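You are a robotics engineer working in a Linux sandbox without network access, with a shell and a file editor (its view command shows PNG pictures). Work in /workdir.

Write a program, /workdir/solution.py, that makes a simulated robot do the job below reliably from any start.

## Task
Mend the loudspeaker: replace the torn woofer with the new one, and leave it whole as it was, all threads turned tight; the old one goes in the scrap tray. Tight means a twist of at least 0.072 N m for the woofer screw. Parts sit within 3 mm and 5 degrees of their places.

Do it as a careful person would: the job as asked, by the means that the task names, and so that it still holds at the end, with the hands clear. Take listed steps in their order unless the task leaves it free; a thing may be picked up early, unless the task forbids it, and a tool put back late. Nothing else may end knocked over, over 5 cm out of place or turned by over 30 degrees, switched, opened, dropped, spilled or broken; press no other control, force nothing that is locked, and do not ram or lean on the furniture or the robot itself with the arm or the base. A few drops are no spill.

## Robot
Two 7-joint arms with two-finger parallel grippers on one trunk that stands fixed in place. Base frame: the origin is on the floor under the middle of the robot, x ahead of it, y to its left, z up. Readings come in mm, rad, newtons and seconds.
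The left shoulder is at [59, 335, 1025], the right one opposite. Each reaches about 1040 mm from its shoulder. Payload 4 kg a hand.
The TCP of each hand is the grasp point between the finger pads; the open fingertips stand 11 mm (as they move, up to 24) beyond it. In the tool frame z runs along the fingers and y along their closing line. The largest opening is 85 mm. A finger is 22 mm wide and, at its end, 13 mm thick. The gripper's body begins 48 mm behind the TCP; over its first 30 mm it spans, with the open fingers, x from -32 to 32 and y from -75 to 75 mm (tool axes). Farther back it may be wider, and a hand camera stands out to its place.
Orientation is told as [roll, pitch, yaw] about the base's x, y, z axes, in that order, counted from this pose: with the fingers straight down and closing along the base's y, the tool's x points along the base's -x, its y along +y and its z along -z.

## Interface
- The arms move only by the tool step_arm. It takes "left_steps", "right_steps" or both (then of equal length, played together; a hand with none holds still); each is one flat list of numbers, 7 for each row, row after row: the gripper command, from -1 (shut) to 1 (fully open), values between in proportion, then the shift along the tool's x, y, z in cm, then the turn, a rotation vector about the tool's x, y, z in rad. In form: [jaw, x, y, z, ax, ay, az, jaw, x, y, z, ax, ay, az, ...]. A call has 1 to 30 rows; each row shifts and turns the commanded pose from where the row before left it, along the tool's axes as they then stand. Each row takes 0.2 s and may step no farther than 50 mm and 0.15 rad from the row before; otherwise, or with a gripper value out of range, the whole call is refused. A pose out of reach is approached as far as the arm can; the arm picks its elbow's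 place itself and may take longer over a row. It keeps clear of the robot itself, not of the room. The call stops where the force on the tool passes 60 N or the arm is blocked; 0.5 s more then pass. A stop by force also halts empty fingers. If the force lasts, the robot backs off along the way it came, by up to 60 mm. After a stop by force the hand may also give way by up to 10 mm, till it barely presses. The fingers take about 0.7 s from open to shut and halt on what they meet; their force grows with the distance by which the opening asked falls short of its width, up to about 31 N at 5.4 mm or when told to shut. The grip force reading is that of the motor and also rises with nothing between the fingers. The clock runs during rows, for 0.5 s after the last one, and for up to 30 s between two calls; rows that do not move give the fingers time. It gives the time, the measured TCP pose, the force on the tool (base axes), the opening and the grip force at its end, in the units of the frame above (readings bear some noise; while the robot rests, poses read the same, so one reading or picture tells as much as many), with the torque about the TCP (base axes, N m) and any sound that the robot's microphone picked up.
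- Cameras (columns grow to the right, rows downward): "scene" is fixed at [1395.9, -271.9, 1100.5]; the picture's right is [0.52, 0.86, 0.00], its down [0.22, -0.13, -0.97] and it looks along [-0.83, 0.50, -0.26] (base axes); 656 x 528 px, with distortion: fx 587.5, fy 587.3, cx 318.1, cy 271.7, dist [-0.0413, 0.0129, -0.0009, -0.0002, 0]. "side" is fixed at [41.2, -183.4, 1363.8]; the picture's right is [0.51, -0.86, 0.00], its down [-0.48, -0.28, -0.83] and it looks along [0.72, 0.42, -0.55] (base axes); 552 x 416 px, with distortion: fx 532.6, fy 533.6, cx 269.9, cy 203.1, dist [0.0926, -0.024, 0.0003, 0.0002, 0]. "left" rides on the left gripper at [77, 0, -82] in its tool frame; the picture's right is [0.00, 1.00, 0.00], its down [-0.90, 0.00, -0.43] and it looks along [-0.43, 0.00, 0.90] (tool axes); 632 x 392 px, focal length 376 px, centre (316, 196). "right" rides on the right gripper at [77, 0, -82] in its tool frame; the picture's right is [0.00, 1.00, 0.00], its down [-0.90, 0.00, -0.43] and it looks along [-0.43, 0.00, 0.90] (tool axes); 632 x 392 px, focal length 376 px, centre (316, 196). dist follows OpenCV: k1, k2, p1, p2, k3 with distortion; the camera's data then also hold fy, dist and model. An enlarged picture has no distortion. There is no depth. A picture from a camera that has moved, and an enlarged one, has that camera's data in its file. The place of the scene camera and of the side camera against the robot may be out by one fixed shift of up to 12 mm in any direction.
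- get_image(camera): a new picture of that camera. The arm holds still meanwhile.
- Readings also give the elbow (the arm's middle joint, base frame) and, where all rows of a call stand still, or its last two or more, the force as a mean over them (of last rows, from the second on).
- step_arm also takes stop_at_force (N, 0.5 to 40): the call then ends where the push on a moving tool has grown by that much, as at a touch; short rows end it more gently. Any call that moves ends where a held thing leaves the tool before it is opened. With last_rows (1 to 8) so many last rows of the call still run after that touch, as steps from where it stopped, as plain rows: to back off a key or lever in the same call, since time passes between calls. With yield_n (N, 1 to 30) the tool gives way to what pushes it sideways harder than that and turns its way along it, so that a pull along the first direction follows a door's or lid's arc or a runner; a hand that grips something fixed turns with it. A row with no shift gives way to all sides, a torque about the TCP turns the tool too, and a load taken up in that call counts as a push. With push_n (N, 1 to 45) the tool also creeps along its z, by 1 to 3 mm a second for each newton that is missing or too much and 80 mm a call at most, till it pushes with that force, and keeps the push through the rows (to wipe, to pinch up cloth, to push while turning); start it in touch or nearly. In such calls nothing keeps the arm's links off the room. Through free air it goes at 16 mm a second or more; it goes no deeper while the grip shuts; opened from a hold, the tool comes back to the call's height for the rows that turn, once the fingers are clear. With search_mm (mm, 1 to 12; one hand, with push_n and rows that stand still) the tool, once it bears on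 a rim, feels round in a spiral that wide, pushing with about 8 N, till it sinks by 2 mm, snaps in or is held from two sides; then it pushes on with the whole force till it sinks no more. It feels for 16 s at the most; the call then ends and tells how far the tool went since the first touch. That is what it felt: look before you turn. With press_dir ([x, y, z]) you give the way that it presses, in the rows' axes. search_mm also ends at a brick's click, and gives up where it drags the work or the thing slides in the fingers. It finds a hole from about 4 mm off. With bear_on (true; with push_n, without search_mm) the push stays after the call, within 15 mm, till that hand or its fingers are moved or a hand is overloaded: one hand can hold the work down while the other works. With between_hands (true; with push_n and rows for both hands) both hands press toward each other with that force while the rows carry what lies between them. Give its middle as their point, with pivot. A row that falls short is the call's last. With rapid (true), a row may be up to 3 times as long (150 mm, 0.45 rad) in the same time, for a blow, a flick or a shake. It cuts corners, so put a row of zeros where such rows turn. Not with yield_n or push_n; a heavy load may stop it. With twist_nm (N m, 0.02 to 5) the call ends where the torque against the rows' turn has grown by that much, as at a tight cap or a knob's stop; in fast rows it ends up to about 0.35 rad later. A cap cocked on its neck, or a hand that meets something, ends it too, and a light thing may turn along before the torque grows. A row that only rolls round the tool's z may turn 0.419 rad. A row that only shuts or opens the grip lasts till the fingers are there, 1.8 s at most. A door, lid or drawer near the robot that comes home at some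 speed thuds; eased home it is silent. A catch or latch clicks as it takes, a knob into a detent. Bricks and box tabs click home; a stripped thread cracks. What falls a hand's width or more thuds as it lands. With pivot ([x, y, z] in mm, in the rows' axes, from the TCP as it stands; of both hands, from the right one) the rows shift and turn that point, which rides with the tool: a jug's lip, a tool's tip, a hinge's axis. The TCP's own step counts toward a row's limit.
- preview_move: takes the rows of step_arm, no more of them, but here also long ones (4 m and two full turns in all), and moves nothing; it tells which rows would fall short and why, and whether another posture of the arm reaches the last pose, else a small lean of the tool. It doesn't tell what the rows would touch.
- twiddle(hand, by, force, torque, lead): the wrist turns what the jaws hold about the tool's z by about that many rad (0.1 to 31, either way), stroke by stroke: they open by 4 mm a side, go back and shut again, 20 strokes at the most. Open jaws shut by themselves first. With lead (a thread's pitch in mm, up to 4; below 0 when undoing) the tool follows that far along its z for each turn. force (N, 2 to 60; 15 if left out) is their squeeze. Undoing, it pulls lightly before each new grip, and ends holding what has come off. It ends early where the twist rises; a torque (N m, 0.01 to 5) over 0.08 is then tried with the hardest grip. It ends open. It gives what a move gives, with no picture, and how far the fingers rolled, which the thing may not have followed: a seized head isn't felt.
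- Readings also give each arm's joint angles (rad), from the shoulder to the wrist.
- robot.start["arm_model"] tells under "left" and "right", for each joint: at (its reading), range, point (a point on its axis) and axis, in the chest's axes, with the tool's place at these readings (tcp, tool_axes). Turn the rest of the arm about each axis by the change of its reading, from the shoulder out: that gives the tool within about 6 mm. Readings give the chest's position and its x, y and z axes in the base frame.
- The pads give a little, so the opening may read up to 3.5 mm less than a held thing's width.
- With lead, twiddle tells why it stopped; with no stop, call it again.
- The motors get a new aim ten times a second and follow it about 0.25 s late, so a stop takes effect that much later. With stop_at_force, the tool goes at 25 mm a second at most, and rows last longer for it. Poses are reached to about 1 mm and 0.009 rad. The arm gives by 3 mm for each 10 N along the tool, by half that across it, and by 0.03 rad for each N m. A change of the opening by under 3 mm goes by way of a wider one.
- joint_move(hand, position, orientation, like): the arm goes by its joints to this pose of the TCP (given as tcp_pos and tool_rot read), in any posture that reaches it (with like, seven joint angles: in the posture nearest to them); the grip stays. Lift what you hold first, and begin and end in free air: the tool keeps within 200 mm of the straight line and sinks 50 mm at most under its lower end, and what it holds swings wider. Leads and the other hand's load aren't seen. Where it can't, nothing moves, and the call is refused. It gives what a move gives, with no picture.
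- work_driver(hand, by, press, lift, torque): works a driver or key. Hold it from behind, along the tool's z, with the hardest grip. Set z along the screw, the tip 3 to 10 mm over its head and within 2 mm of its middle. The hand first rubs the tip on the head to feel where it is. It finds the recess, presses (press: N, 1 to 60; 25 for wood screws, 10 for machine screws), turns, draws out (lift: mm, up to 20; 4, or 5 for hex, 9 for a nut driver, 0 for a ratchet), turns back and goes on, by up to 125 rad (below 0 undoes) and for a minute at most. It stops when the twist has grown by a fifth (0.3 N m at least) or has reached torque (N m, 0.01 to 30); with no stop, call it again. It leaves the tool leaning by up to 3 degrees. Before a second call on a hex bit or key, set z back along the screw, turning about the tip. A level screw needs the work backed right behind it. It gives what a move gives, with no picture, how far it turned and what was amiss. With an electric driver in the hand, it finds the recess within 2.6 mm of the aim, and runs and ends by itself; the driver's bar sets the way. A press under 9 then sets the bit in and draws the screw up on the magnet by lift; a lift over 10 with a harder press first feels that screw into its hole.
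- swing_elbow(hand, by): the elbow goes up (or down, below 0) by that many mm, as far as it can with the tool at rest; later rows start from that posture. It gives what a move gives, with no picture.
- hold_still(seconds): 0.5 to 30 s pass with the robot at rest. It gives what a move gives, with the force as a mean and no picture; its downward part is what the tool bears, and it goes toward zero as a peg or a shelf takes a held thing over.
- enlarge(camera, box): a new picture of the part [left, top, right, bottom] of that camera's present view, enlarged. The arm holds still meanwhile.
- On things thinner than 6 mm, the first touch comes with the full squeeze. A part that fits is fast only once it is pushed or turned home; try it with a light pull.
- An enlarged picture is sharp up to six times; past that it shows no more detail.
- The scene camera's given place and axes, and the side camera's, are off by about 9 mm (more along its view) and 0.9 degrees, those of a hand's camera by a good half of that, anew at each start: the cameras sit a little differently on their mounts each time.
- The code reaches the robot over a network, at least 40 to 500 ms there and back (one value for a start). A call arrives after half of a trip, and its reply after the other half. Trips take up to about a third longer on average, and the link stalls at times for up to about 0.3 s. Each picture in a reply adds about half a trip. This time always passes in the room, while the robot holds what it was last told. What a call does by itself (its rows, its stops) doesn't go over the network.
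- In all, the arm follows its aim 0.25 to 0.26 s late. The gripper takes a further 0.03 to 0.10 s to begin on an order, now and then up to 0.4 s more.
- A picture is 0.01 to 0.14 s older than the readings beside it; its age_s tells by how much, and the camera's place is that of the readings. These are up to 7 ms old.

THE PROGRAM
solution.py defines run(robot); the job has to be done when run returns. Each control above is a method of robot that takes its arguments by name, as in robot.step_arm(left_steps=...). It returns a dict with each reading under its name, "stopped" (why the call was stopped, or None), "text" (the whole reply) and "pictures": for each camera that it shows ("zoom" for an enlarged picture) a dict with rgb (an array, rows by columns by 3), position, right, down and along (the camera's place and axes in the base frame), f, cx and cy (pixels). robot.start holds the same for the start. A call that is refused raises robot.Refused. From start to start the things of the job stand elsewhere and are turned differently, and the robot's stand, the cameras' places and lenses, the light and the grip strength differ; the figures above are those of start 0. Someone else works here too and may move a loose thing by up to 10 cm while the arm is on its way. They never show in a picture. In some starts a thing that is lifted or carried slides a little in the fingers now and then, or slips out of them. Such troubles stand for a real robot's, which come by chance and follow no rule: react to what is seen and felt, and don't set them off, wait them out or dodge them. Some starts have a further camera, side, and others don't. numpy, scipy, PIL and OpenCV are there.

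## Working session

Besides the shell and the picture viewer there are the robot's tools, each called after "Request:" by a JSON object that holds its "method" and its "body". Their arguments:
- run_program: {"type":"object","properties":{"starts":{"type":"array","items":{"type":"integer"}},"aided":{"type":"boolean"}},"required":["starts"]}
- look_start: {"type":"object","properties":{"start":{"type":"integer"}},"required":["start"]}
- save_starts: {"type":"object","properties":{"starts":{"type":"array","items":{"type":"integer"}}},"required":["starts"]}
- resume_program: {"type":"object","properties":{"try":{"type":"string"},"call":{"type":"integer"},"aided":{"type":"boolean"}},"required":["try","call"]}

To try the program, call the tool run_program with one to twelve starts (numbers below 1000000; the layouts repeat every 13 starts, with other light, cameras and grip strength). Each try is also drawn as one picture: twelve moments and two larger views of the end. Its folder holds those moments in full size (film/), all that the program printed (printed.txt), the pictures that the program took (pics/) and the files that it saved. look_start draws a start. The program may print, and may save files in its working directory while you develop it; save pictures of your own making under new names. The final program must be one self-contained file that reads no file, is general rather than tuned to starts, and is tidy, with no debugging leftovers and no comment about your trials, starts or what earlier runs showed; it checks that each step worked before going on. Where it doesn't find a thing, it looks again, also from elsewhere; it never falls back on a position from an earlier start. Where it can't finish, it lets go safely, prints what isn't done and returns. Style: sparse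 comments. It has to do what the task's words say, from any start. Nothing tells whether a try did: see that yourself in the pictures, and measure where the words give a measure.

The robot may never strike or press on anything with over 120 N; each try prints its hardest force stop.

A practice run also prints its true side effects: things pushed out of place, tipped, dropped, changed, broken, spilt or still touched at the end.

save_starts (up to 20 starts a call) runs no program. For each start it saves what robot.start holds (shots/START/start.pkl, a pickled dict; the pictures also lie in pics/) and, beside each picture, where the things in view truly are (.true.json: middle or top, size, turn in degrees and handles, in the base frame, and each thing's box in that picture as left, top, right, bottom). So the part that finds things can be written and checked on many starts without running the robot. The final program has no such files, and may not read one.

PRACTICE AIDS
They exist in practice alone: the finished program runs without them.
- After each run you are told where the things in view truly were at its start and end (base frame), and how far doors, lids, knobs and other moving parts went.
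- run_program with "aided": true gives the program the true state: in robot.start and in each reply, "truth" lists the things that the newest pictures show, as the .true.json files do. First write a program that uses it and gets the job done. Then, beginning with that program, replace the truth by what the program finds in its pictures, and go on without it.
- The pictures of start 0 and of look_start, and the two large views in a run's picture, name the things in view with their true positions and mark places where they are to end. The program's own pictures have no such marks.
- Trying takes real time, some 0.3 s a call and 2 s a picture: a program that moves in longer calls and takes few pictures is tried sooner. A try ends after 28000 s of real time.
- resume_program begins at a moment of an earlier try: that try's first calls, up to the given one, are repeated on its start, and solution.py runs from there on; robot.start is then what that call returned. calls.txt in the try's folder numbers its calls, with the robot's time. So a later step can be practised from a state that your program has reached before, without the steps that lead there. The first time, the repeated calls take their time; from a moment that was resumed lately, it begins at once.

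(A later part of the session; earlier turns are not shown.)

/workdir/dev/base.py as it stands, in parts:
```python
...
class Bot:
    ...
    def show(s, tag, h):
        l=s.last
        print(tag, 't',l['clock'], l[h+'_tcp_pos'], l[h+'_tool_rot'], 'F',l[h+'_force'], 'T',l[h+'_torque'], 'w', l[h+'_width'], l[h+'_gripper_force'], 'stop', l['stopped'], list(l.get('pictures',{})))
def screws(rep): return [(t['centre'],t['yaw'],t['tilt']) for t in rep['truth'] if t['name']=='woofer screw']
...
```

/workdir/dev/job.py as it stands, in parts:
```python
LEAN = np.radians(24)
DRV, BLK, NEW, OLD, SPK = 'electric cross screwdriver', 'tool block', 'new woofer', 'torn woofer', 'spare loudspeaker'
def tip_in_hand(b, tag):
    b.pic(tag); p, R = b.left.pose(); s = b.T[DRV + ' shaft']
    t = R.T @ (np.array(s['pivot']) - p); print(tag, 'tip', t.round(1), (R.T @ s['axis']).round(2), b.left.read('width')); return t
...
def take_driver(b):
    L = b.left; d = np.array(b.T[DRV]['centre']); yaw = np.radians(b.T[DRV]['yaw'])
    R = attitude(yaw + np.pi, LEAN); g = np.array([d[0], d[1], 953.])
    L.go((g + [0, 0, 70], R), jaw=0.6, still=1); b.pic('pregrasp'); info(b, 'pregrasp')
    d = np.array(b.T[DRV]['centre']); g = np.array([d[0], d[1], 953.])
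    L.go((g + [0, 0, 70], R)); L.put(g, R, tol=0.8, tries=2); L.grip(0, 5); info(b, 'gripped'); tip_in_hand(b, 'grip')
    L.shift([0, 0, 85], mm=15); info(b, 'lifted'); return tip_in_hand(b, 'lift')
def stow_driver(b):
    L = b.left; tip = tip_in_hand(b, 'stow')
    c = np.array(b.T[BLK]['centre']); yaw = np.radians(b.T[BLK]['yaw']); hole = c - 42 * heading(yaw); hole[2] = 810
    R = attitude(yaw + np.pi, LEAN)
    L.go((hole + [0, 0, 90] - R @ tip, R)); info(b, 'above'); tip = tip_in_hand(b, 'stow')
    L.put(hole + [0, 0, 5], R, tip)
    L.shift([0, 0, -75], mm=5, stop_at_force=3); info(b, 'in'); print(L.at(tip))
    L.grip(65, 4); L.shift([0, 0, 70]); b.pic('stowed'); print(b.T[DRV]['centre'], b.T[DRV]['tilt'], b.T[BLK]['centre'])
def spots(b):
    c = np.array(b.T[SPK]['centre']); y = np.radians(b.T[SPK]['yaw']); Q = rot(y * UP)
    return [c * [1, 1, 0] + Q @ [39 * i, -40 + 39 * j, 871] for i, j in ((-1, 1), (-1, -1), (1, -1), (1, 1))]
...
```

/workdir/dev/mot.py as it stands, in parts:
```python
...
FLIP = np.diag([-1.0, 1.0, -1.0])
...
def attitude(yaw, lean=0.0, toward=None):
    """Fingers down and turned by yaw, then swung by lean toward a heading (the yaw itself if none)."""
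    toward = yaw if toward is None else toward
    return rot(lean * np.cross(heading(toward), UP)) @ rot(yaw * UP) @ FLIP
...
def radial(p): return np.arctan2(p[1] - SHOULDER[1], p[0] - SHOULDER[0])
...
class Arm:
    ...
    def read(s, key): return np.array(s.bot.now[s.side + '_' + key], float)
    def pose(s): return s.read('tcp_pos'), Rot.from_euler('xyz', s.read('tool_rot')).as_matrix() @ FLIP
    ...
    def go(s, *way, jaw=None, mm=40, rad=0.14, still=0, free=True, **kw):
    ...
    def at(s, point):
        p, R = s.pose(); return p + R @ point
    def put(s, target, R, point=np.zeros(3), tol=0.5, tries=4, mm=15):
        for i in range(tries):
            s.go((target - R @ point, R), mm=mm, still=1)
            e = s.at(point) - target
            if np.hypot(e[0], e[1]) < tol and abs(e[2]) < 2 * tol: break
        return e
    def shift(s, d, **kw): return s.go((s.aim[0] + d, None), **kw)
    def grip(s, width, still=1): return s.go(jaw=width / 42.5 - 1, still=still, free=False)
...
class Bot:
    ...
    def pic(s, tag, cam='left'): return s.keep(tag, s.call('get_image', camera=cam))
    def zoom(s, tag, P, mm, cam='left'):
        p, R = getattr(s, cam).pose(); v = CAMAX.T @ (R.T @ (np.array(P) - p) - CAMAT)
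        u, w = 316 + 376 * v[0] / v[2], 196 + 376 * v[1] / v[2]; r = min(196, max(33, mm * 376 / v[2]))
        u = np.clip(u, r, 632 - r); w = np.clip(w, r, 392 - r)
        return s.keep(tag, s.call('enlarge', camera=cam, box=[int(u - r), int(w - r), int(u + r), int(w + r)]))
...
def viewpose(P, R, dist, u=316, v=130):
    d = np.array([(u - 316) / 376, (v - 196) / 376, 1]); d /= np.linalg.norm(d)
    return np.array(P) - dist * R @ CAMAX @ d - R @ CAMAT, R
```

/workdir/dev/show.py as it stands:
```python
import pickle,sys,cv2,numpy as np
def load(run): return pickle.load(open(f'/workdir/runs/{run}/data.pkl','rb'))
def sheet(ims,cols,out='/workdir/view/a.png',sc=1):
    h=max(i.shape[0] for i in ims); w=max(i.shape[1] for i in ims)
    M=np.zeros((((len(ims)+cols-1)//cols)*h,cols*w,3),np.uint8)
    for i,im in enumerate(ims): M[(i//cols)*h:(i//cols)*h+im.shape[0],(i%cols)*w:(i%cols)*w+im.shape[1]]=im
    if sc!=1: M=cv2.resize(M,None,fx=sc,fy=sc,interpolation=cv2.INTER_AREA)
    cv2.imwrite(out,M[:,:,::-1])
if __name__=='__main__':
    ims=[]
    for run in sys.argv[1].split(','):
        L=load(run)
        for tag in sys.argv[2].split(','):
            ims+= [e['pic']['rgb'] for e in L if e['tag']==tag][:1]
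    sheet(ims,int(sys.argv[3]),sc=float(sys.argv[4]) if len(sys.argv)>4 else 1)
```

Request:
{"method": "run_program", "body": {"starts": [1,2], "aided": true}}

```text
start 1: the program ran to its end; ended at 353 s after 264 calls; force stops 0; side effects: none; picture: runs/015_start1/film.png
truly, at the start (base frame, mm): spare loudspeaker middle [634.0, 93.0, 806.0], turned 2.0 degrees; new woofer middle [437.0, -4.0, 773.0], turned 90.0 degrees; woofer screw middle [597.0, 13.0, 867.0], turned 2.0 degrees; woofer screw middle [595.0, 91.0, 867.0], turned 2.0 degrees; woofer screw middle [675.0, 15.0, 867.0], turned 2.0 degrees; woofer screw middle [673.0, 93.0, 867.0], turned 2.0 degrees; torn woofer middle [635.0, 53.0, 853.0], turned 2.0 degrees; scrap tray top [835.0, 25.0, 744.0], turned 0.0 degrees; cross screwdriver middle [445.0, 238.0, 841.0], turned 5.0 degrees; electric cross screwdriver middle [362.0, 232.0, 899.0], turned 5.0 degrees; way bar (green end pushed in: it drives in; red: o middle [361.0, 237.0, 848.0], slid to -5.0 (shut -5.0, open 5.0); electric cross screwdriver shaft middle [362.0, 231.0, 795.0], turned to -0.0 degrees (shut 0.0, open 360.0); tool block middle [404.0, 235.0, 775.0], turned 5.0 degrees; leaflet middle [816.0, 370.0, 873.0], turned -6.0 degrees
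truly, at the end (base frame, mm): spare loudspeaker middle [630.0, 60.0, 806.0], turned -4.0 degrees; new woofer middle [437.0, -4.0, 773.0], turned 90.0 degrees; woofer screw middle [585.0, -16.0, 872.0], turned -26.0 degrees; woofer screw middle [591.0, 62.0, 867.0], turned 24.0 degrees; woofer screw middle [663.0, -22.0, 872.0], turned 79.0 degrees; woofer screw middle [669.0, 56.0, 872.0], turned -32.0 degrees; torn woofer middle [628.0, 19.0, 853.0], turned -4.0 degrees; scrap tray top [835.0, 25.0, 744.0], turned 0.0 degrees; cross screwdriver middle [445.0, 238.0, 841.0], turned 5.0 degrees; scrap tray middle [835.0, 25.0, 755.0], turned 0.0 degrees; electric cross screwdriver middle [359.0, 231.0, 899.0], turned 5.0 degrees; way bar (green end pushed in: it drives in; red: o middle [360.0, 236.0, 848.0], slid to -5.0 (shut -5.0, open 5.0); tool block middle [404.0, 235.0, 775.0], turned 5.0 degrees; screw stand middle [855.0, 183.0, 746.0], turned -7.0 degrees; electric cross screwdriver shaft middle [361.0, 231.0, 795.0], turned to 21404.3 degrees (shut 0.0, open 360.0); leaflet middle [816.0, 370.0, 873.0], turned -6.0 degrees
truly, parts that move: way bar (green end pushed in: it drives in; red: o slides from -5 (shut) to 5 (open) mm: -5 at the start, -5 to -5 on the way, -5 at the end; electric cross screwdriver shaft turns from 0 (shut) to 360 (open) degrees: -0 at the start, -0.2 to 21404.3 on the way, 21404.3 at the end
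78.6 [661.4  91.6 898.7] F [-0.5 -0.3 -0.2] w 9.0 el [ 361.5  284.4 1313.6] q [ 0.17  0.82 -0.56  1.26  0.7   1.    2.15]
   screw [-0.2 -0.8  7.9] 0
  try 0 [ 0.  -0.2  0.3] -> [-0.3 -0.1 -7.3] [ 2.9 -1.4 -0.8]
  try 0.6 [ 0.7  0.7 -0.6] -> [-0.3  0.  -7. ] [-0.4  0.9  0.2]
  try 1.2 [0.7 0.3 0.4] -> [ 0.8 -1.2 -0.4] [ 0.7  0.8 -0.2]
  try 1.8 [ 0.3 -0.1  0. ] -> [ 0.9 -2.   0.4] [ 0.4 -0.5  0.2]
  try 2.5 [-0.  -0.6  0.1] -> [ 1.  -1.9  0.2] [-0.7 -0.1  0.2]
  shallow [ 0.8 -0.9 -2.2]
  left (array([0., 0., 1.]), 0)
at plug 237 328.1 [622.   52.  891.6] F [0.5 2.4 5.4] w 33.8 el [ 316.5  230.5 1346.5] q [ 0.39  0.71 -0.11  1.38  0.09  0.79 -0.04]
plug 238 329.8 [621.   52.5 888.3] F [0.  0.6 3. ] w 19.9 el [ 316.4  227.2 1338.2] q [ 0.4   0.72 -0.1   1.38  0.09  0.8  -0.05]
  ! 240 ['stopped in row 10 (left hand): the held thing left the tool; the commanded pose is now the measured one']
up 240 332.5 [622.5  52.1 962.8] F [-0.6 -0.2 -0.3] w 0.1 el [ 294.   240.6 1361.3] q [ 0.39  0.64 -0.11  1.27  0.08  0.97 -0.04]
[628.0, 21.0, 853.0] 0 [([585.0, -16.0, 872.0], 0), ([591.0, 62.0, 867.0], 0), ([663.0, -22.0, 872.0], 0), ([669.0, 56.0, 872.0], 0)]
down 244 336.8 [621.5  52.7 897. ] F [-0.2  0.2  1.7] w 0.1 el [ 308.9  233.9 1347.5] q [ 0.39  0.7  -0.1   1.38  0.09  0.8  -0.04]
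[628.0, 21.0, 853.0] 0 [(array([  6.9, -26. ,  -4. ]), 0), (array([ -3.2, -26.1,   1. ]), 0), (array([ -3.1, -36.1,   1. ]), 0), (array([  7., -36.,   1.]), 0)]
down 249 341.0 [622.6  52.5 897. ] F [ 0.1 -0.5  0.3] w 0.1 el [ 315.   230.3 1347.6] q [ 0.39  0.7  -0.1   1.37  0.09  0.8  -0.04]
[628.0, 21.0, 853.0] 0 [(array([  6.9, -26. ,  -4. ]), 0), (array([ -3.2, -26.1,   1. ]), 0), (array([ -3.1, -36.1,   1. ]), 0), (array([  7., -36.,   1.]), 0)]
down 254 345.4 [620.6  50.9 896.9] F [-1.   0.7  0.1] w 0.1 el [ 310.7  229.8 1347.5] q [ 0.4   0.7  -0.1   1.38  0.09  0.8  -0.05]
[628.0, 21.0, 853.0] 0 [(array([  6.9, -26. ,  -4. ]), 0), (array([ -3.2, -26.1,   1. ]), 0), (array([ -3.1, -36.1,   1. ]), 0), (array([  7., -36.,   1.]), 0)]
down 259 349.7 [619.6  53.2 896.9] F [-1.1 -0.1 -0.2] w 0.1 el [ 310.2  231.6 1347. ] q [ 0.39  0.7  -0.1   1.38  0.09  0.8  -0.04]
[628.0, 21.0, 853.0] 0 [(array([  6.9, -26. ,  -4. ]), 0), (array([ -3.2, -26.1,   1. ]), 0), (array([ -3.1, -36.1,   1. ]), 0), (array([  7., -36.,   1.]), 0)]
[628.0, 19.0, 853.0] 0 [(array([  6.9, -26. ,  -4. ]), 0), (array([ -3.2, -26.1,   1. ]), 0), (array([ -3.1, -36.1,   1. ]), 0), (array([  7., -36.,   1.]), 0)]

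start 2: the program ran to its end; ended at 352 s after 251 calls; force stops 0; side effects: none; picture: runs/015_start2/film.png
truly, at the start (base frame, mm): spare loudspeaker middle [627.0, 62.0, 806.0], turned 3.0 degrees; new woofer middle [450.0, 13.0, 773.0], turned 150.0 degrees; woofer screw middle [593.0, -19.0, 867.0], turned 3.0 degrees; woofer screw middle [589.0, 58.0, 867.0], turned 3.0 degrees; woofer screw middle [671.0, -15.0, 867.0], turned 3.0 degrees; woofer screw middle [666.0, 63.0, 867.0], turned 3.0 degrees; torn woofer middle [630.0, 22.0, 853.0], turned 3.0 degrees; scrap tray top [835.0, 25.0, 744.0], turned 0.0 degrees; electric cross screwdriver middle [353.0, 166.0, 899.0], turned 34.0 degrees; cross screwdriver middle [423.0, 211.0, 841.0], turned 34.0 degrees; way bar (green end pushed in: it drives in; red: o middle [350.0, 169.0, 848.0], slid to -5.0 (shut -5.0, open 5.0); electric cross screwdriver shaft middle [353.0, 165.0, 795.0], turned to -0.0 degrees (shut 0.0, open 360.0); tool block middle [388.0, 188.0, 775.0], turned 34.0 degrees
truly, at the end (base frame, mm): spare loudspeaker middle [645.0, 60.0, 806.0], turned -2.0 degrees; new woofer middle [450.0, 13.0, 773.0], turned 150.0 degrees; woofer screw middle [609.0, -20.0, 874.0], turned -81.0 degrees; woofer screw middle [608.0, 58.0, 871.0], turned 83.0 degrees; woofer screw middle [677.0, -14.0, 875.0], turned -155.0 degrees; woofer screw middle [684.0, 57.0, 872.0], turned 168.0 degrees; torn woofer middle [645.0, 19.0, 855.0], turned -1.0 degrees; scrap tray top [835.0, 25.0, 744.0], turned 0.0 degrees; scrap tray middle [835.0, 25.0, 755.0], turned 0.0 degrees; cross screwdriver middle [423.0, 211.0, 841.0], turned 34.0 degrees; electric cross screwdriver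 middle [351.0, 167.0, 899.0], turned 34.0 degrees; way bar (green end pushed in: it drives in; red: o middle [349.0, 170.0, 848.0], slid to -5.0 (shut -5.0, open 5.0); screw stand middle [867.0, 182.0, 746.0], turned 4.0 degrees; tool block middle [388.0, 188.0, 775.0], turned 34.0 degrees; electric cross screwdriver shaft middle [353.0, 165.0, 795.0], turned to 21799.6 degrees (shut 0.0, open 360.0); leaflet middle [868.0, 351.0, 873.0], turned -7.0 degrees
truly, parts that move: way bar (green end pushed in: it drives in; red: o slides from -5 (shut) to 5 (open) mm: -5 at the start, -5 to -5 on the way, -5 at the end; electric cross screwdriver shaft turns from 0 (shut) to 360 (open) degrees: -0 at the start, -0.4 to 21799.6 on the way, 21799.6 at the end
  shallow [-1.3 -0.4  0.1]
  left (array([-9., -1.,  3.]), 68)
screw gripped 181 275.5 [661.7  61.6 897.3] F [ 0.  -0.1  3.1] w 9.1 el [ 366.2  266.6 1309.3] q [ 0.23  0.84 -0.53  1.22  0.68  1.    2.18]
   screw [-0.1  0.3  7.4] 0
  try 0 [0.3 0.1 0. ] -> [ 0.6 -0.1 -7.1] [ 1.1 -0.3  1.1]
  try 0.6 [ 0.3 -0.5 -0.2] -> [ 0.5 -0.2 -7. ] [ 0.3 -0.2 -1. ]
  try 1.2 [1.2 0.  1.6] -> [ 4.3 -1.   1.9] [ 3.3  0.5 -8.2]
  try 1.8 [1.6 0.1 2.8] -> [ 5.4 -1.7  2.8] [ 2.1 -1.1 -8.7]
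  try 2.5 [2.5 1.1 5. ] -> [ 6.6 -1.1  4.7] [ 3.   0.5 -8.4]
  shallow [ 5.6 -1.5  2.3]
  left (array([24., -1.,  1.]), 0)
at plug 224 327.7 [644.5  23.2 891.3] F [-0.3 -0.7  4.7] w 33.9 el [ 330.9  211.1 1325.2] q [ 0.44  0.78 -0.09  1.24  0.08  0.86 -0.04]
plug 225 329.6 [643.6  24.1 888.3] F [-1.5  0.5  1.2] w 20.0 el [ 331.8  210.6 1320.5] q [ 0.43  0.78 -0.09  1.24  0.08  0.86 -0.04]
  ! 227 ['stopped in row 8 (left hand): the held thing left the tool; the commanded pose is now the measured one']
up 227 332.0 [648.7  22.1 946.7] F [-0.5  0.9 -0.8] w 0.0 el [ 315.7  219.6 1338.9] q [ 0.42  0.73 -0.1   1.16  0.07  0.97 -0.03]
[645.0, 20.0, 855.0] 2 [([609.0, -20.0, 874.0], 66), ([607.0, 58.0, 872.0], 26), ([677.0, -14.0, 875.0], 109), ([684.0, 57.0, 872.0], 0)]
down 231 335.5 [644.   24.2 913.1] F [-0.4  0.1  0.8] w 0.0 el [ 322.   217.1 1335.9] q [ 0.43  0.74 -0.1   1.25  0.08  0.87 -0.04]
[645.0, 20.0, 855.0] 2 [(array([ 0., -3.,  1.]), 27), (array([ 1., -3.,  3.]), 65), (array([-9.,  3.,  4.]), 109), (array([-2., -4.,  1.]), 0)]
down 236 339.9 [644.9  23.  913.9] F [-0.5  0.9  0.6] w 0.0 el [ 322.2  218.8 1334.3] q [ 0.43  0.74 -0.09  1.24  0.08  0.87 -0.04]
[645.0, 20.0, 855.0] 2 [(array([ 0., -3.,  0.]), 28), (array([ 1., -3.,  3.]), 66), (array([-9.,  3.,  4.]), 109), (array([-2., -4.,  1.]), 0)]
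down 241 344.2 [644.4  23.7 913.3] F [-0.5  0.3  0.5] w 0.0 el [ 322.6  215.2 1333. ] q [ 0.43  0.74 -0.1   1.24  0.08  0.87 -0.03]
[645.0, 19.0, 855.0] 2 [(array([ 0., -3.,  0.]), 29), (array([ 1., -3.,  3.]), 66), (array([-9.,  3.,  4.]), 108), (array([-2., -4.,  1.]), 0)]
down 246 348.6 [643.8  23.8 913.1] F [-0.6  0.1  1.9] w 0.0 el [ 321.7  219.  1333.8] q [ 0.43  0.74 -0.09  1.24  0.08  0.87 -0.04]
[645.0, 19.0, 855.0] 2 [(array([ 0., -3.,  0.]), 30), (array([ 1., -3.,  3.]), 66), (array([-9.,  3.,  4.]), 109), (array([-2., -4.,  1.]), 0)]
[645.0, 19.0, 855.0] 2 [(array([ 0., -3.,  0.]), 30), (array([ 1., -3.,  3.]), 66), (array([-9.,  3.,  4.]), 109), (array([-2., -4.,  1.]), 0)]
```

```bash
cd /workdir; for r in 015_start1 015_start2; do echo == $r; grep -v '^down\|^\[6' runs/$r/printed.txt | cut -c1-170 | sed -n '25,200p'; done
```

```text
== 015_start1
   tip [1.5 0.3 5.9] [-1.3  0.3 11.3] [ 0.19  0.25 -0.01]
   tip [ 1.7 -0.1  5.9] [-1.1  1.  11.9] [0.2 0.2 0. ]
[[597.0, 13.0, 872.0], [595.0, 91.0, 867.0], [675.0, 15.0, 872.0], [672.0, 93.0, 872.0]]
stow tip [ 86.5   0.4 188.1] [-0.42 -0.   -0.91] 42.0
above 53 99.1 [ 359.5  233.1 1108.7] F [-0.1 -0.2 -2.7] w 42.0 el [ 182.5  324.  1430.5] q [ 0.1   0.3  -0.13  1.39 -0.1   1.85 -0.32]
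stow tip [ 87.1   0.5 188.6] [-0.42 -0.01 -0.91] 42.0
in 59 107.9 [359.2 231.  953.3] F [ 0.3  0.5 -3.1] w 42.0 el [ 233.4  318.4 1410.9] q [ 0.1   0.42 -0.15  1.73 -0.08  1.38 -0.3 ]
[362.50323014 230.37575175 745.60924675]
[359.0, 231.0, 899.0] 1 [404.0, 235.0, 775.0]
screw gripped 72 124.8 [594.   91.2 897.5] F [-0.3 -0.5  3.3] w 8.2 el [ 325.   297.  1347.4] q [ 0.15  0.7  -0.6   1.52  0.74  0.89  2.04]
   screw [-1.  -0.1  2.5] 7
  try 0 [ 0.9 -3.3 -1. ] -> [-1.3 -3.5 -1.2] [-4.2  2.  -6.3]
  ! 81 ['stopped in row 1 (left hand): the held thing left the tool; the commanded pose is now the measured one']
  try 0.6 [ 0.2 -0.2  0.3] -> [ 0.7  0.6 -6.9] [1.2 0.7 0.5]
  try 1.2 [ 0.2 -0.2 -0.3] -> [ 3.2  1.  -7.4] [-0.7 -0.1  0.5]
  try 1.8 [ 0.2 -0.3  0.4] -> [ 2.3  1.9 -7.6] [ 0.2 -0.8  0.6]
  try 2.5 [ 0.8 -0.3  0. ] -> [ 3.   1.4 -7.4] [-0.4  0.   1.3]
  ! 99 ['the left tool went since the first touch: [3.0, 5.5, 0.0]']
  search [ 6.1  6.7 -7.5] [-3.2  0.2  6. ]
(array([-9., -5., -4.]), 0)
  left (array([-9., -5., -4.]), 0)
screw gripped 111 183.8 [591.1   7.9 897.4] F [-0.7  2.6  0.2] w 8.9 el [ 343.8  248.9 1325.5] q [ 0.3   0.78 -0.61  1.37  0.76  0.96  2.08]
   screw [0.2 0.1 8. ] 0
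  try 0 [0.9 0.3 0.3] -> [ 0.2  0.4 -7.1] [-0.3  0.8  0.3]
  try 0.6 [-0.4 -0.6  0.1] -> [0.9 1.4 0.4] [-0.2 -0.8  0.5]
  try 1.2 [ 0.4 -0.1  0.6] -> [-1.8  1.2 -6.8] [-0.5  0.2 -0.5]
  try 1.8 [-0.3 -0.2  0.1] -> [-1.4  1.3 -4.1] [0.3 0.7 0.2]
  try 2.5 [-0.7  0.3 -0.4] -> [-0.4  2.3 -3.7] [0.6 0.6 0.5]
  ! 141 ['the left tool went since the first touch: [-2.6, 0.0, -3.3]', 'stopped in row 5 (left hand): it sank and bears again, or is held from two sides; the commanded p
  search [-3.   2.3 -7. ] [ 0.1 -1.1  1. ]
(array([-3.,  2.,  1.]), 0)
  left (array([-3.,  2.,  1.]), 0)
screw gripped 151 232.3 [666.6  14.1 897.2] F [0.3 0.9 2.7] w 8.9 el [ 376.7  239.1 1285.1] q [ 0.3   0.91 -0.58  1.09  0.73  1.08  2.2 ]
   screw [-0.2  0.4  7.4] 1
  try 0 [-0.1  0.  -0.4] -> [ 0.7  1.1 -3.8] [0.  0.3 1.7]
  try 0.6 [-0.1 -0.   0.4] -> [-0.5 -0.7 -4.4] [1.4 0.3 0.1]
  try 1.2 [-0.1 -0.3  0.5] -> [-1.8  0.3 -3.8] [ 1.7 -0.3  1.3]
  try 1.8 [-0.6 -0.3  0.3] -> [-0.5 -0.6 -6.9] [ 0.8 -0.1  1. ]
  try 2.5 [-0.2  0.9 -0.1] -> [-2.4  0.  -3.7] [0.6 0.  0.8]
  shallow [-1.   0.3 -2.4]
  left (array([-1.,  0.,  1.]), 0)
screw gripped 194 278.6 [661.4  91.6 898.7] F [-0.5 -0.3 -0.2] w 9.0 el [ 361.5  284.4 1313.6] q [ 0.17  0.82 -0.56  1.26  0.7   1.    2.15]
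   screw [-0.2 -0.8  7.9] 0
  try 0 [ 0.  -0.2  0.3] -> [-0.3 -0.1 -7.3] [ 2.9 -1.4 -0.8]
  try 0.6 [ 0.7  0.7 -0.6] -> [-0.3  0.  -7. ] [-0.4  0.9  0.2]
  try 1.2 [0.7 0.3 0.4] -> [ 0.8 -1.2 -0.4] [ 0.7  0.8 -0.2]
  try 1.8 [ 0.3 -0.1  0. ] -> [ 0.9 -2.   0.4] [ 0.4 -0.5  0.2]
  try 2.5 [-0.  -0.6  0.1] -> [ 1.  -1.9  0.2] [-0.7 -0.1  0.2]
  shallow [ 0.8 -0.9 -2.2]
  left (array([0., 0., 1.]), 0)
at plug 237 328.1 [622.   52.  891.6] F [0.5 2.4 5.4] w 33.8 el [ 316.5  230.5 1346.5] q [ 0.39  0.71 -0.11  1.38  0.09  0.79 -0.04]
plug 238 329.8 [621.   52.5 888.3] F [0.  0.6 3. ] w 19.9 el [ 316.4  227.2 1338.2] q [ 0.4   0.72 -0.1   1.38  0.09  0.8  -0.05]
  ! 240 ['stopped in row 10 (left hand): the held thing left the tool; the commanded pose is now the measured one']
up 240 332.5 [622.5  52.1 962.8] F [-0.6 -0.2 -0.3] w 0.1 el [ 294.   240.6 1361.3] q [ 0.39  0.64 -0.11  1.27  0.08  0.97 -0.04]
== 015_start2
   tip [ 1.1 -0.2  5.5] [-0.4  0.6 12.5] [ 0.08 -0.03 -0.03]
   tip [ 1.2 -0.1  5.5] [-0.3 -0.2 11.5] [ 0.07 -0.04 -0.01]
[[593.0, -20.0, 872.0], [589.0, 58.0, 872.0], [671.0, -15.0, 872.0], [667.0, 63.0, 872.0]]
stow tip [ 83.2   1.  188.1] [-0.41 -0.01 -0.91] 42.1
above 48 99.0 [ 352.5  165.9 1106.7] F [ 0.  -0.4 -2.7] w 42.1 el [ 156.3  323.9 1434.3] q [ 0.15  0.23 -0.1   1.48 -0.29  1.7  -0.84]
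stow tip [ 82.8   0.9 189.4] [-0.41 -0.01 -0.91] 42.1
in 54 108.3 [353.3 165.8 952.4] F [ 0.9 -0.2 -3.4] w 42.1 el [ 211.5  310.4 1420.5] q [ 0.15  0.37 -0.1   1.82 -0.29  1.25 -0.71]
[353.36611433 163.82854228 745.70007503]
[351.0, 167.0, 899.0] 1 [388.0, 188.0, 775.0]
screw gripped 66 127.5 [588.8  58.  897.2] F [0.5 0.2 1.2] w 8.7 el [ 327.7  273.  1345. ] q [ 0.23  0.72 -0.57  1.49  0.72  0.89  2.06]
   screw [-0.8 -0.3  8.6] 1
  try 0 [-0.1 -0.1  0. ] -> [-0.2  0.3 -6.9] [-0.6  0.1  0.2]
  try 0.6 [-0.  -0.1  0.1] -> [-0.1  0.8 -6.9] [ 0.1 -0.6  0.5]
  try 1.2 [0.2 0.5 0.5] -> [ 1.2  0.5 -5. ] [-0.1  1.5  0.1]
  try 1.8 [ 0.6 -0.2 -0.1] -> [ 2.5  0.3 -0.9] [ 0.6 -0.4 -0.1]
  try 2.5 [-0.1  0.2 -0.2] -> [ 2.3  0.9 -0.9] [ 0.  -0.4  0. ]
  ! 92 ['the left tool went since the first touch: [-2.9, 0.0, -6.0]', 'stopped in row 5 (left hand): it sank and bears again, or is held from two sides; the commanded po
  search [-0.5  0.6 -6.7] [-0.2 -0.4  0. ]
(array([-1.,  1.,  2.]), 2)
  left (array([-1.,  0.,  1.]), 0)
screw gripped 102 175.2 [593.2 -19.1 897.2] F [0.5 0.9 2.6] w 8.9 el [ 345.9  230.1 1317.8] q [ 0.35  0.81 -0.59  1.3   0.73  0.99  2.12]
   screw [0.5 0.7 7.3] 0
  try 0 [ 0.4 -0.2  0.1] -> [-0.6 -0.2 -7.1] [-0.5 -0.6  0. ]
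  try 0.6 [-0.4 -0.5 -0.2] -> [-1.1  0.7 -3.5] [0.4 0.3 0.1]
  try 1.2 [-0.8  0.6  0.1] -> [-0.9  0.5 -3.5] [0.4 0.  0.6]
  try 1.8 [-0.  -0.4  0.5] -> [-0.8  1.6 -3.6] [-0.1 -0.5  0.3]
  try 2.5 [ 0.1 -0.  -0.3] -> [-1.2  2.2 -3.5] [0.1 0.6 0.1]
  ! 130 ['the left tool went since the first touch: [-2.9, -0.9, -3.1]', 'stopped in row 5 (left hand): it sank and bears again, or is held from two sides; the commanded 
  search [-3.9  1.4 -6.8] [-0.1  0.3  1. ]
(array([-3.,  2.,  1.]), 0)
  left (array([-3.,  2.,  1.]), 0)
screw gripped 140 227.3 [668.1 -14.5 897.3] F [ 0.8 -1.9  2.3] w 8.7 el [ 378.4  219.2 1273. ] q [ 0.35  0.94 -0.56  1.01  0.7   1.1   2.23]
   screw [-0.2 -0.2  7.1] 0
  try 0 [-0.1  0.4 -0.2] -> [ 0.1 -0.2 -7.1] [-1.1 -0.5  0.6]
  try 0.6 [ 0.2  0.1 -0.5] -> [-0.6 -0.6 -3.8] [-0.1  0.   0.1]
  try 1.2 [ 0.  -0.2 -0.4] -> [-1.4 -1.1 -6.6] [-0.6 -0.4  0.5]
  try 1.8 [-0.2 -0.2 -0.1] -> [-1.7 -1.6 -6.9] [ 0.3  0.4 -1. ]
  try 2.5 [0.3 0.2 0.4] -> [-2.5 -1.6 -6.8] [0.3 0.3 0.8]
  shallow [-1.3 -0.4  0.1]
  left (array([-9., -1.,  3.]), 68)
screw gripped 181 275.5 [661.7  61.6 897.3] F [ 0.  -0.1  3.1] w 9.1 el [ 366.2  266.6 1309.3] q [ 0.23  0.84 -0.53  1.22  0.68  1.    2.18]
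   screw [-0.1  0.3  7.4] 0
  try 0 [0.3 0.1 0. ] -> [ 0.6 -0.1 -7.1] [ 1.1 -0.3  1.1]
  try 0.6 [ 0.3 -0.5 -0.2] -> [ 0.5 -0.2 -7. ] [ 0.3 -0.2 -1. ]
  try 1.2 [1.2 0.  1.6] -> [ 4.3 -1.   1.9] [ 3.3  0.5 -8.2]
  try 1.8 [1.6 0.1 2.8] -> [ 5.4 -1.7  2.8] [ 2.1 -1.1 -8.7]
  try 2.5 [2.5 1.1 5. ] -> [ 6.6 -1.1  4.7] [ 3.   0.5 -8.4]
  shallow [ 5.6 -1.5  2.3]
  left (array([24., -1.,  1.]), 0)
at plug 224 327.7 [644.5  23.2 891.3] F [-0.3 -0.7  4.7] w 33.9 el [ 330.9  211.1 1325.2] q [ 0.44  0.78 -0.09  1.24  0.08  0.86 -0.04]
plug 225 329.6 [643.6  24.1 888.3] F [-1.5  0.5  1.2] w 20.0 el [ 331.8  210.6 1320.5] q [ 0.43  0.78 -0.09  1.24  0.08  0.86 -0.04]
  ! 227 ['stopped in row 8 (left hand): the held thing left the tool; the commanded pose is now the measured one']
up 227 332.0 [648.7  22.1 946.7] F [-0.5  0.9 -0.8] w 0.0 el [ 315.7  219.6 1338.9] q [ 0.42  0.73 -0.1   1.16  0.07  0.97 -0.03]
```

```bash
cd /workdir; head -26 runs/015_start1/printed.txt | cut -c1-170; python3 - <<'E'
import sys; sys.path.insert(0,'dev')
from show import *
ims=[]
for r in ('015_start1','015_start2'):
    L=load(r); tags=[e['tag'] for e in L]; i=tags.index('w')
    ims+=[L[j]['pic']['rgb'] for j in (i,i+1,i+2,i+3)]
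sheet(ims,4,sc=0.8)
E
```

```text
pregrasp 5 10.9 [ 363.9  232.  1022.3] F [-0.5  0.4 -0.4] w 68.5 el [ 207.3  322.2 1417. ] q [ 0.08  0.36 -0.16  1.59 -0.08  1.59 -0.32]
gripped 9 16.6 [362.8 232.  953.6] F [-0.7 -0.2 -0.4] w 42.0 el [ 235.   321.3 1405.6] q [ 0.08  0.44 -0.16  1.72 -0.07  1.39 -0.3 ]
grip tip [ 84.    0.7 189.8] [-0.41 -0.01 -0.91] 42.0
lifted 11 18.5 [ 360.4  232.9 1038. ] F [ 0.6 -0.9 -4.1] w 42.0 el [ 198.8  323.8 1421.9] q [ 0.08  0.34 -0.16  1.57 -0.08  1.64 -0.32]
lift tip [ 83.7   0.2 190.4] [-0.41 -0.01 -0.91] 42.0
carry tip [ 83.7   0.2 190.4] [-0.41 -0.01 -0.91] 42.0
over tip [ 84.    1.1 190.6] [-0.41 -0.01 -0.91] 42.0
at 20 31.4 [ 594.    89.  1087.7] F [-0.6 -0.5 -3.1] w 42.0 el [ 255.2  311.7 1397.6] q [ 0.13  0.5  -0.72  1.28  0.66  1.22  2.18]
   tip [ 0.9 -1.   3.4] [-0.1 -0.1  2.4] [0.03 0.01 0.  ]
   tip [ 1.4 -2.1  3.2] [-0.6  0.  10.5] [-0.04  0.02 -0.01]
   tip [ 1.5 -2.1  3.2] [-1.6 -0.3 12. ] [-0.05  0.08  0.01]
over tip [ 83.1   0.4 190.1] [-0.41 -0.   -0.91] 42.0
at 28 47.2 [ 596.    12.5 1086.8] F [ 0.  -1.3 -3.3] w 42.0 el [ 286.9  271.  1375.2] q [ 0.28  0.59 -0.71  1.13  0.7   1.28  2.21]
   tip [-0.1  0.4  1. ] [-0.3 -0.4  0.8] [ 0.08 -0.04  0.03]
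   tip [0.2 0.1 5.7] [-0.2  0.5 10.5] [0.23 0.13 0.  ]
   tip [0.4 0.1 5.7] [-0.6  1.3  9.4] [ 0.23  0.15 -0.04]
over tip [ 84.    1.2 189.7] [-0.4   0.   -0.91] 42.0
at 38 64.9 [ 674.5   14.3 1086.3] F [ 0.   0.3 -2.6] w 42.0 el [ 331.3  232.4 1329.7] q [ 0.35  0.76 -0.64  0.79  0.74  1.4   2.32]
   tip [1.7 1.3 3.9] [ 1.1 -0.5  0.4] [ 0.01 -0.05  0.01]
   tip [ 3.1 -1.   8. ] [ 0.4  0.8 11. ] [ 0.05 -0.2   0.  ]
   tip [-2.3  0.4  8. ] [-1.9 -0.1 11.5] [ 0.    0.26 -0.03]
over tip [ 85.1   0.8 189. ] [-0.41 -0.   -0.91] 42.0
at 45 79.5 [ 674.3   92.4 1085.3] F [-0.7  0.6 -3.3] w 42.0 el [ 315.3  285.1 1353.2] q [ 0.2   0.67 -0.63  0.97  0.69  1.32  2.27]
   tip [-0.1  0.2  2.1] [-0.7  0.2  2.2] [ 0.08  0.15 -0.03]
   tip [1.5 0.3 5.9] [-1.3  0.3 11.3] [ 0.19  0.25 -0.01]
   tip [ 1.7 -0.1  5.9] [-1.1  1.  11.9] [0.2 0.2 0. ]
```

View /workdir/view/a.png

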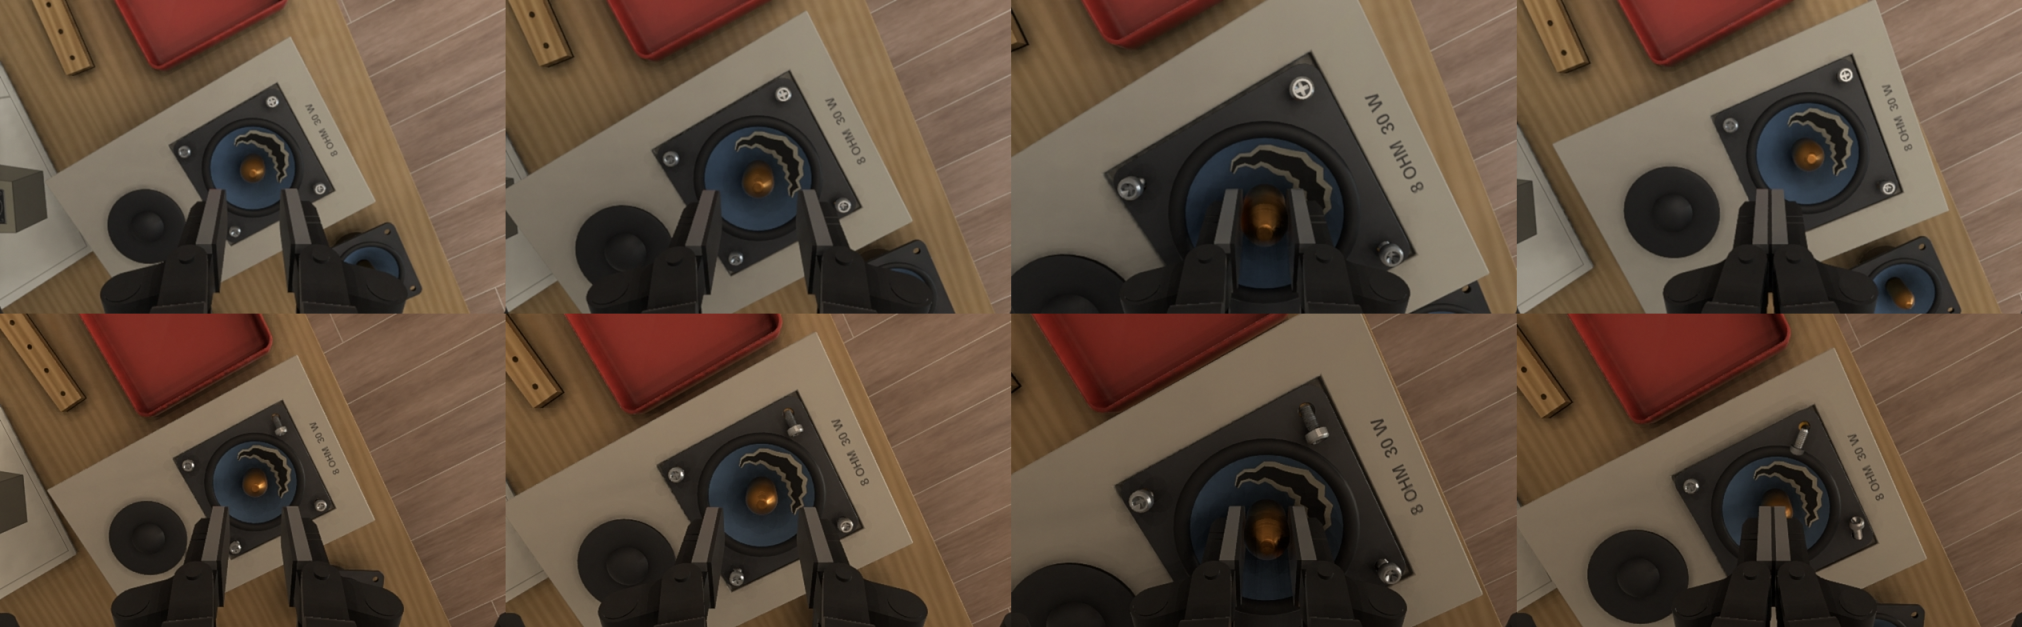

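```bash
cd /workdir; cat >> dev/mot.py <<'E'
def print(*a):
    with open('log.txt', 'a') as f: f.write(' '.join(str(v) for v in a) + '\n')
E
cat > dev/e10.py <<'E'
def state(b,tag):
    print('   ',tag,b.now['clock'],*[(n[:5],b.T[n].get('centre',b.T[n].get('top')),b.T[n]['yaw']) for n in (NEW,SPK,BLK,DRV,'scrap tray') if n in b.T])
def inhand(b,tag):
    L=b.left; b.pic(tag); p,R=L.pose(); t=b.T[NEW]
    print(tag,b.now['clock'],(R.T@(t['centre']-p)).round(1),t['tilt'],'yaw',t['yaw'],'w',L.read('width'),L.read('gripper_force'),'F',L.read('force'))
def run(robot):
    b=Bot(robot); L=b.left; state(b,'start')
    b.right.go(([300,-430,1150],attitude(-0.6)))
    L.go(([400,130,1200],attitude(0.1))); b.pic('over0'); state(b,'over')
    top=np.array(b.T[DRV]['centre'])+[0,0,67]
    V=[(15,0,0,280,316,90),(15,15,0,175,316,120),(15,-20,0,200,500,70),(60,0,20,280,110,90),(100,15,0,190,130,100),(100,-20,0,280,316,230),(150,0,-20,270,530,110),(190,10,0,165,316,60),(190,-20,0,260,200,170)]
    for i,(y,t,r,d,u,v) in enumerate(V):
        R=Rot.from_euler('xyz',np.radians([r,-t,y])).as_matrix()@FLIP
        L.go(viewpose(top,R,d,u,v),still=2); b.zoom('cal%d'%i,top,35); top=np.array(b.T[DRV]['centre'])+[0,0,67]
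    state(b,'cal')
    for k in range(2):
        n=np.array(b.T[NEW]['centre']); a=radial(n); R=attitude(a+np.pi,np.radians(15),a); pad=np.array([0,0,22.])
        L.go((L.aim[0]*[1,1,0]+[0,0,1050],None),(n*[1,1,0]+[0,0,1030]-R@pad,R),still=1); b.pic('newhigh'); b.zoom('newzoom',n+[0,0,18],70); state(b,'high')
        n=np.array(b.T[NEW]['centre']); g=n*[1,1,0]+[0,0,791+(0,3)[k]]
        L.go((g+[0,0,70]-R@pad,R),jaw=28/42.5-1,still=1); b.pic('preplug'); state(b,'pre'); n=np.array(b.T[NEW]['centre']); g=n*[1,1,0]+[0,0,791+(0,3)[k]]
        L.put(g+[0,0,25],R,pad,tries=1); L.put(g,R,pad,tol=0.8,tries=2); print('at',L.at(pad)-g,L.read('force')); L.grip(0,4); inhand(b,'plug'); p0=L.aim[0]
        L.shift([0,0,30],mm=10,still=1); inhand(b,'up30')
        if L.read('width')<10: L.grip(60); L.shift([0,0,100]); inhand(b,'lost'); continue
        L.shift([0,0,150],mm=25,still=1); inhand(b,'up180')
        w=np.array(b.T[OLD]['centre']); a=radial(w)
        L.go((w*[1,1,0]+[0,0,985],attitude(a+np.pi,np.radians(15),a)),mm=25,still=1); inhand(b,'overspk')
        L.go((p0+[0,0,180],R),(p0+[0,0,15],R),mm=25,still=1); inhand(b,'back')
        L.shift([0,0,-20],mm=3,stop_at_force=3); inhand(b,'down'); L.grip(34,3); L.shift([0,0,100]); inhand(b,'left')
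    L.go((L.aim[0]*[1,1,0]+[0,0,1080],None)); b.pic('x'); state(b,'drv')
    tip=take_driver(b); state(b,'took')
    L.shift([0,0,130]); tip_in_hand(b,'hi')
    for i,s in enumerate(spots(b)[::2]):
        R=attitude(radial(s)+0.5,LEAN); L.go((s+[0,0,80]-R@tip,R),still=1); tip_in_hand(b,'held'); b.zoom('heldz',L.at(np.array([20,0,70])),60)
    stow_driver(b); state(b,'end')
    w=np.array(b.T[OLD]['centre'])+[0,0,18]; R=attitude(radial(w)+0.5,0.25)
    L.go((L.aim[0]*[1,1,0]+[0,0,1080],None),viewpose(w,R,240,316,120),still=1); b.pic('spk'); b.zoom('spk0',w,60); state(b,'end')
E
cat dev/mot.py dev/job.py dev/e10.py > solution.py; python3 -c "import solution"
```

```text
(no output)
```

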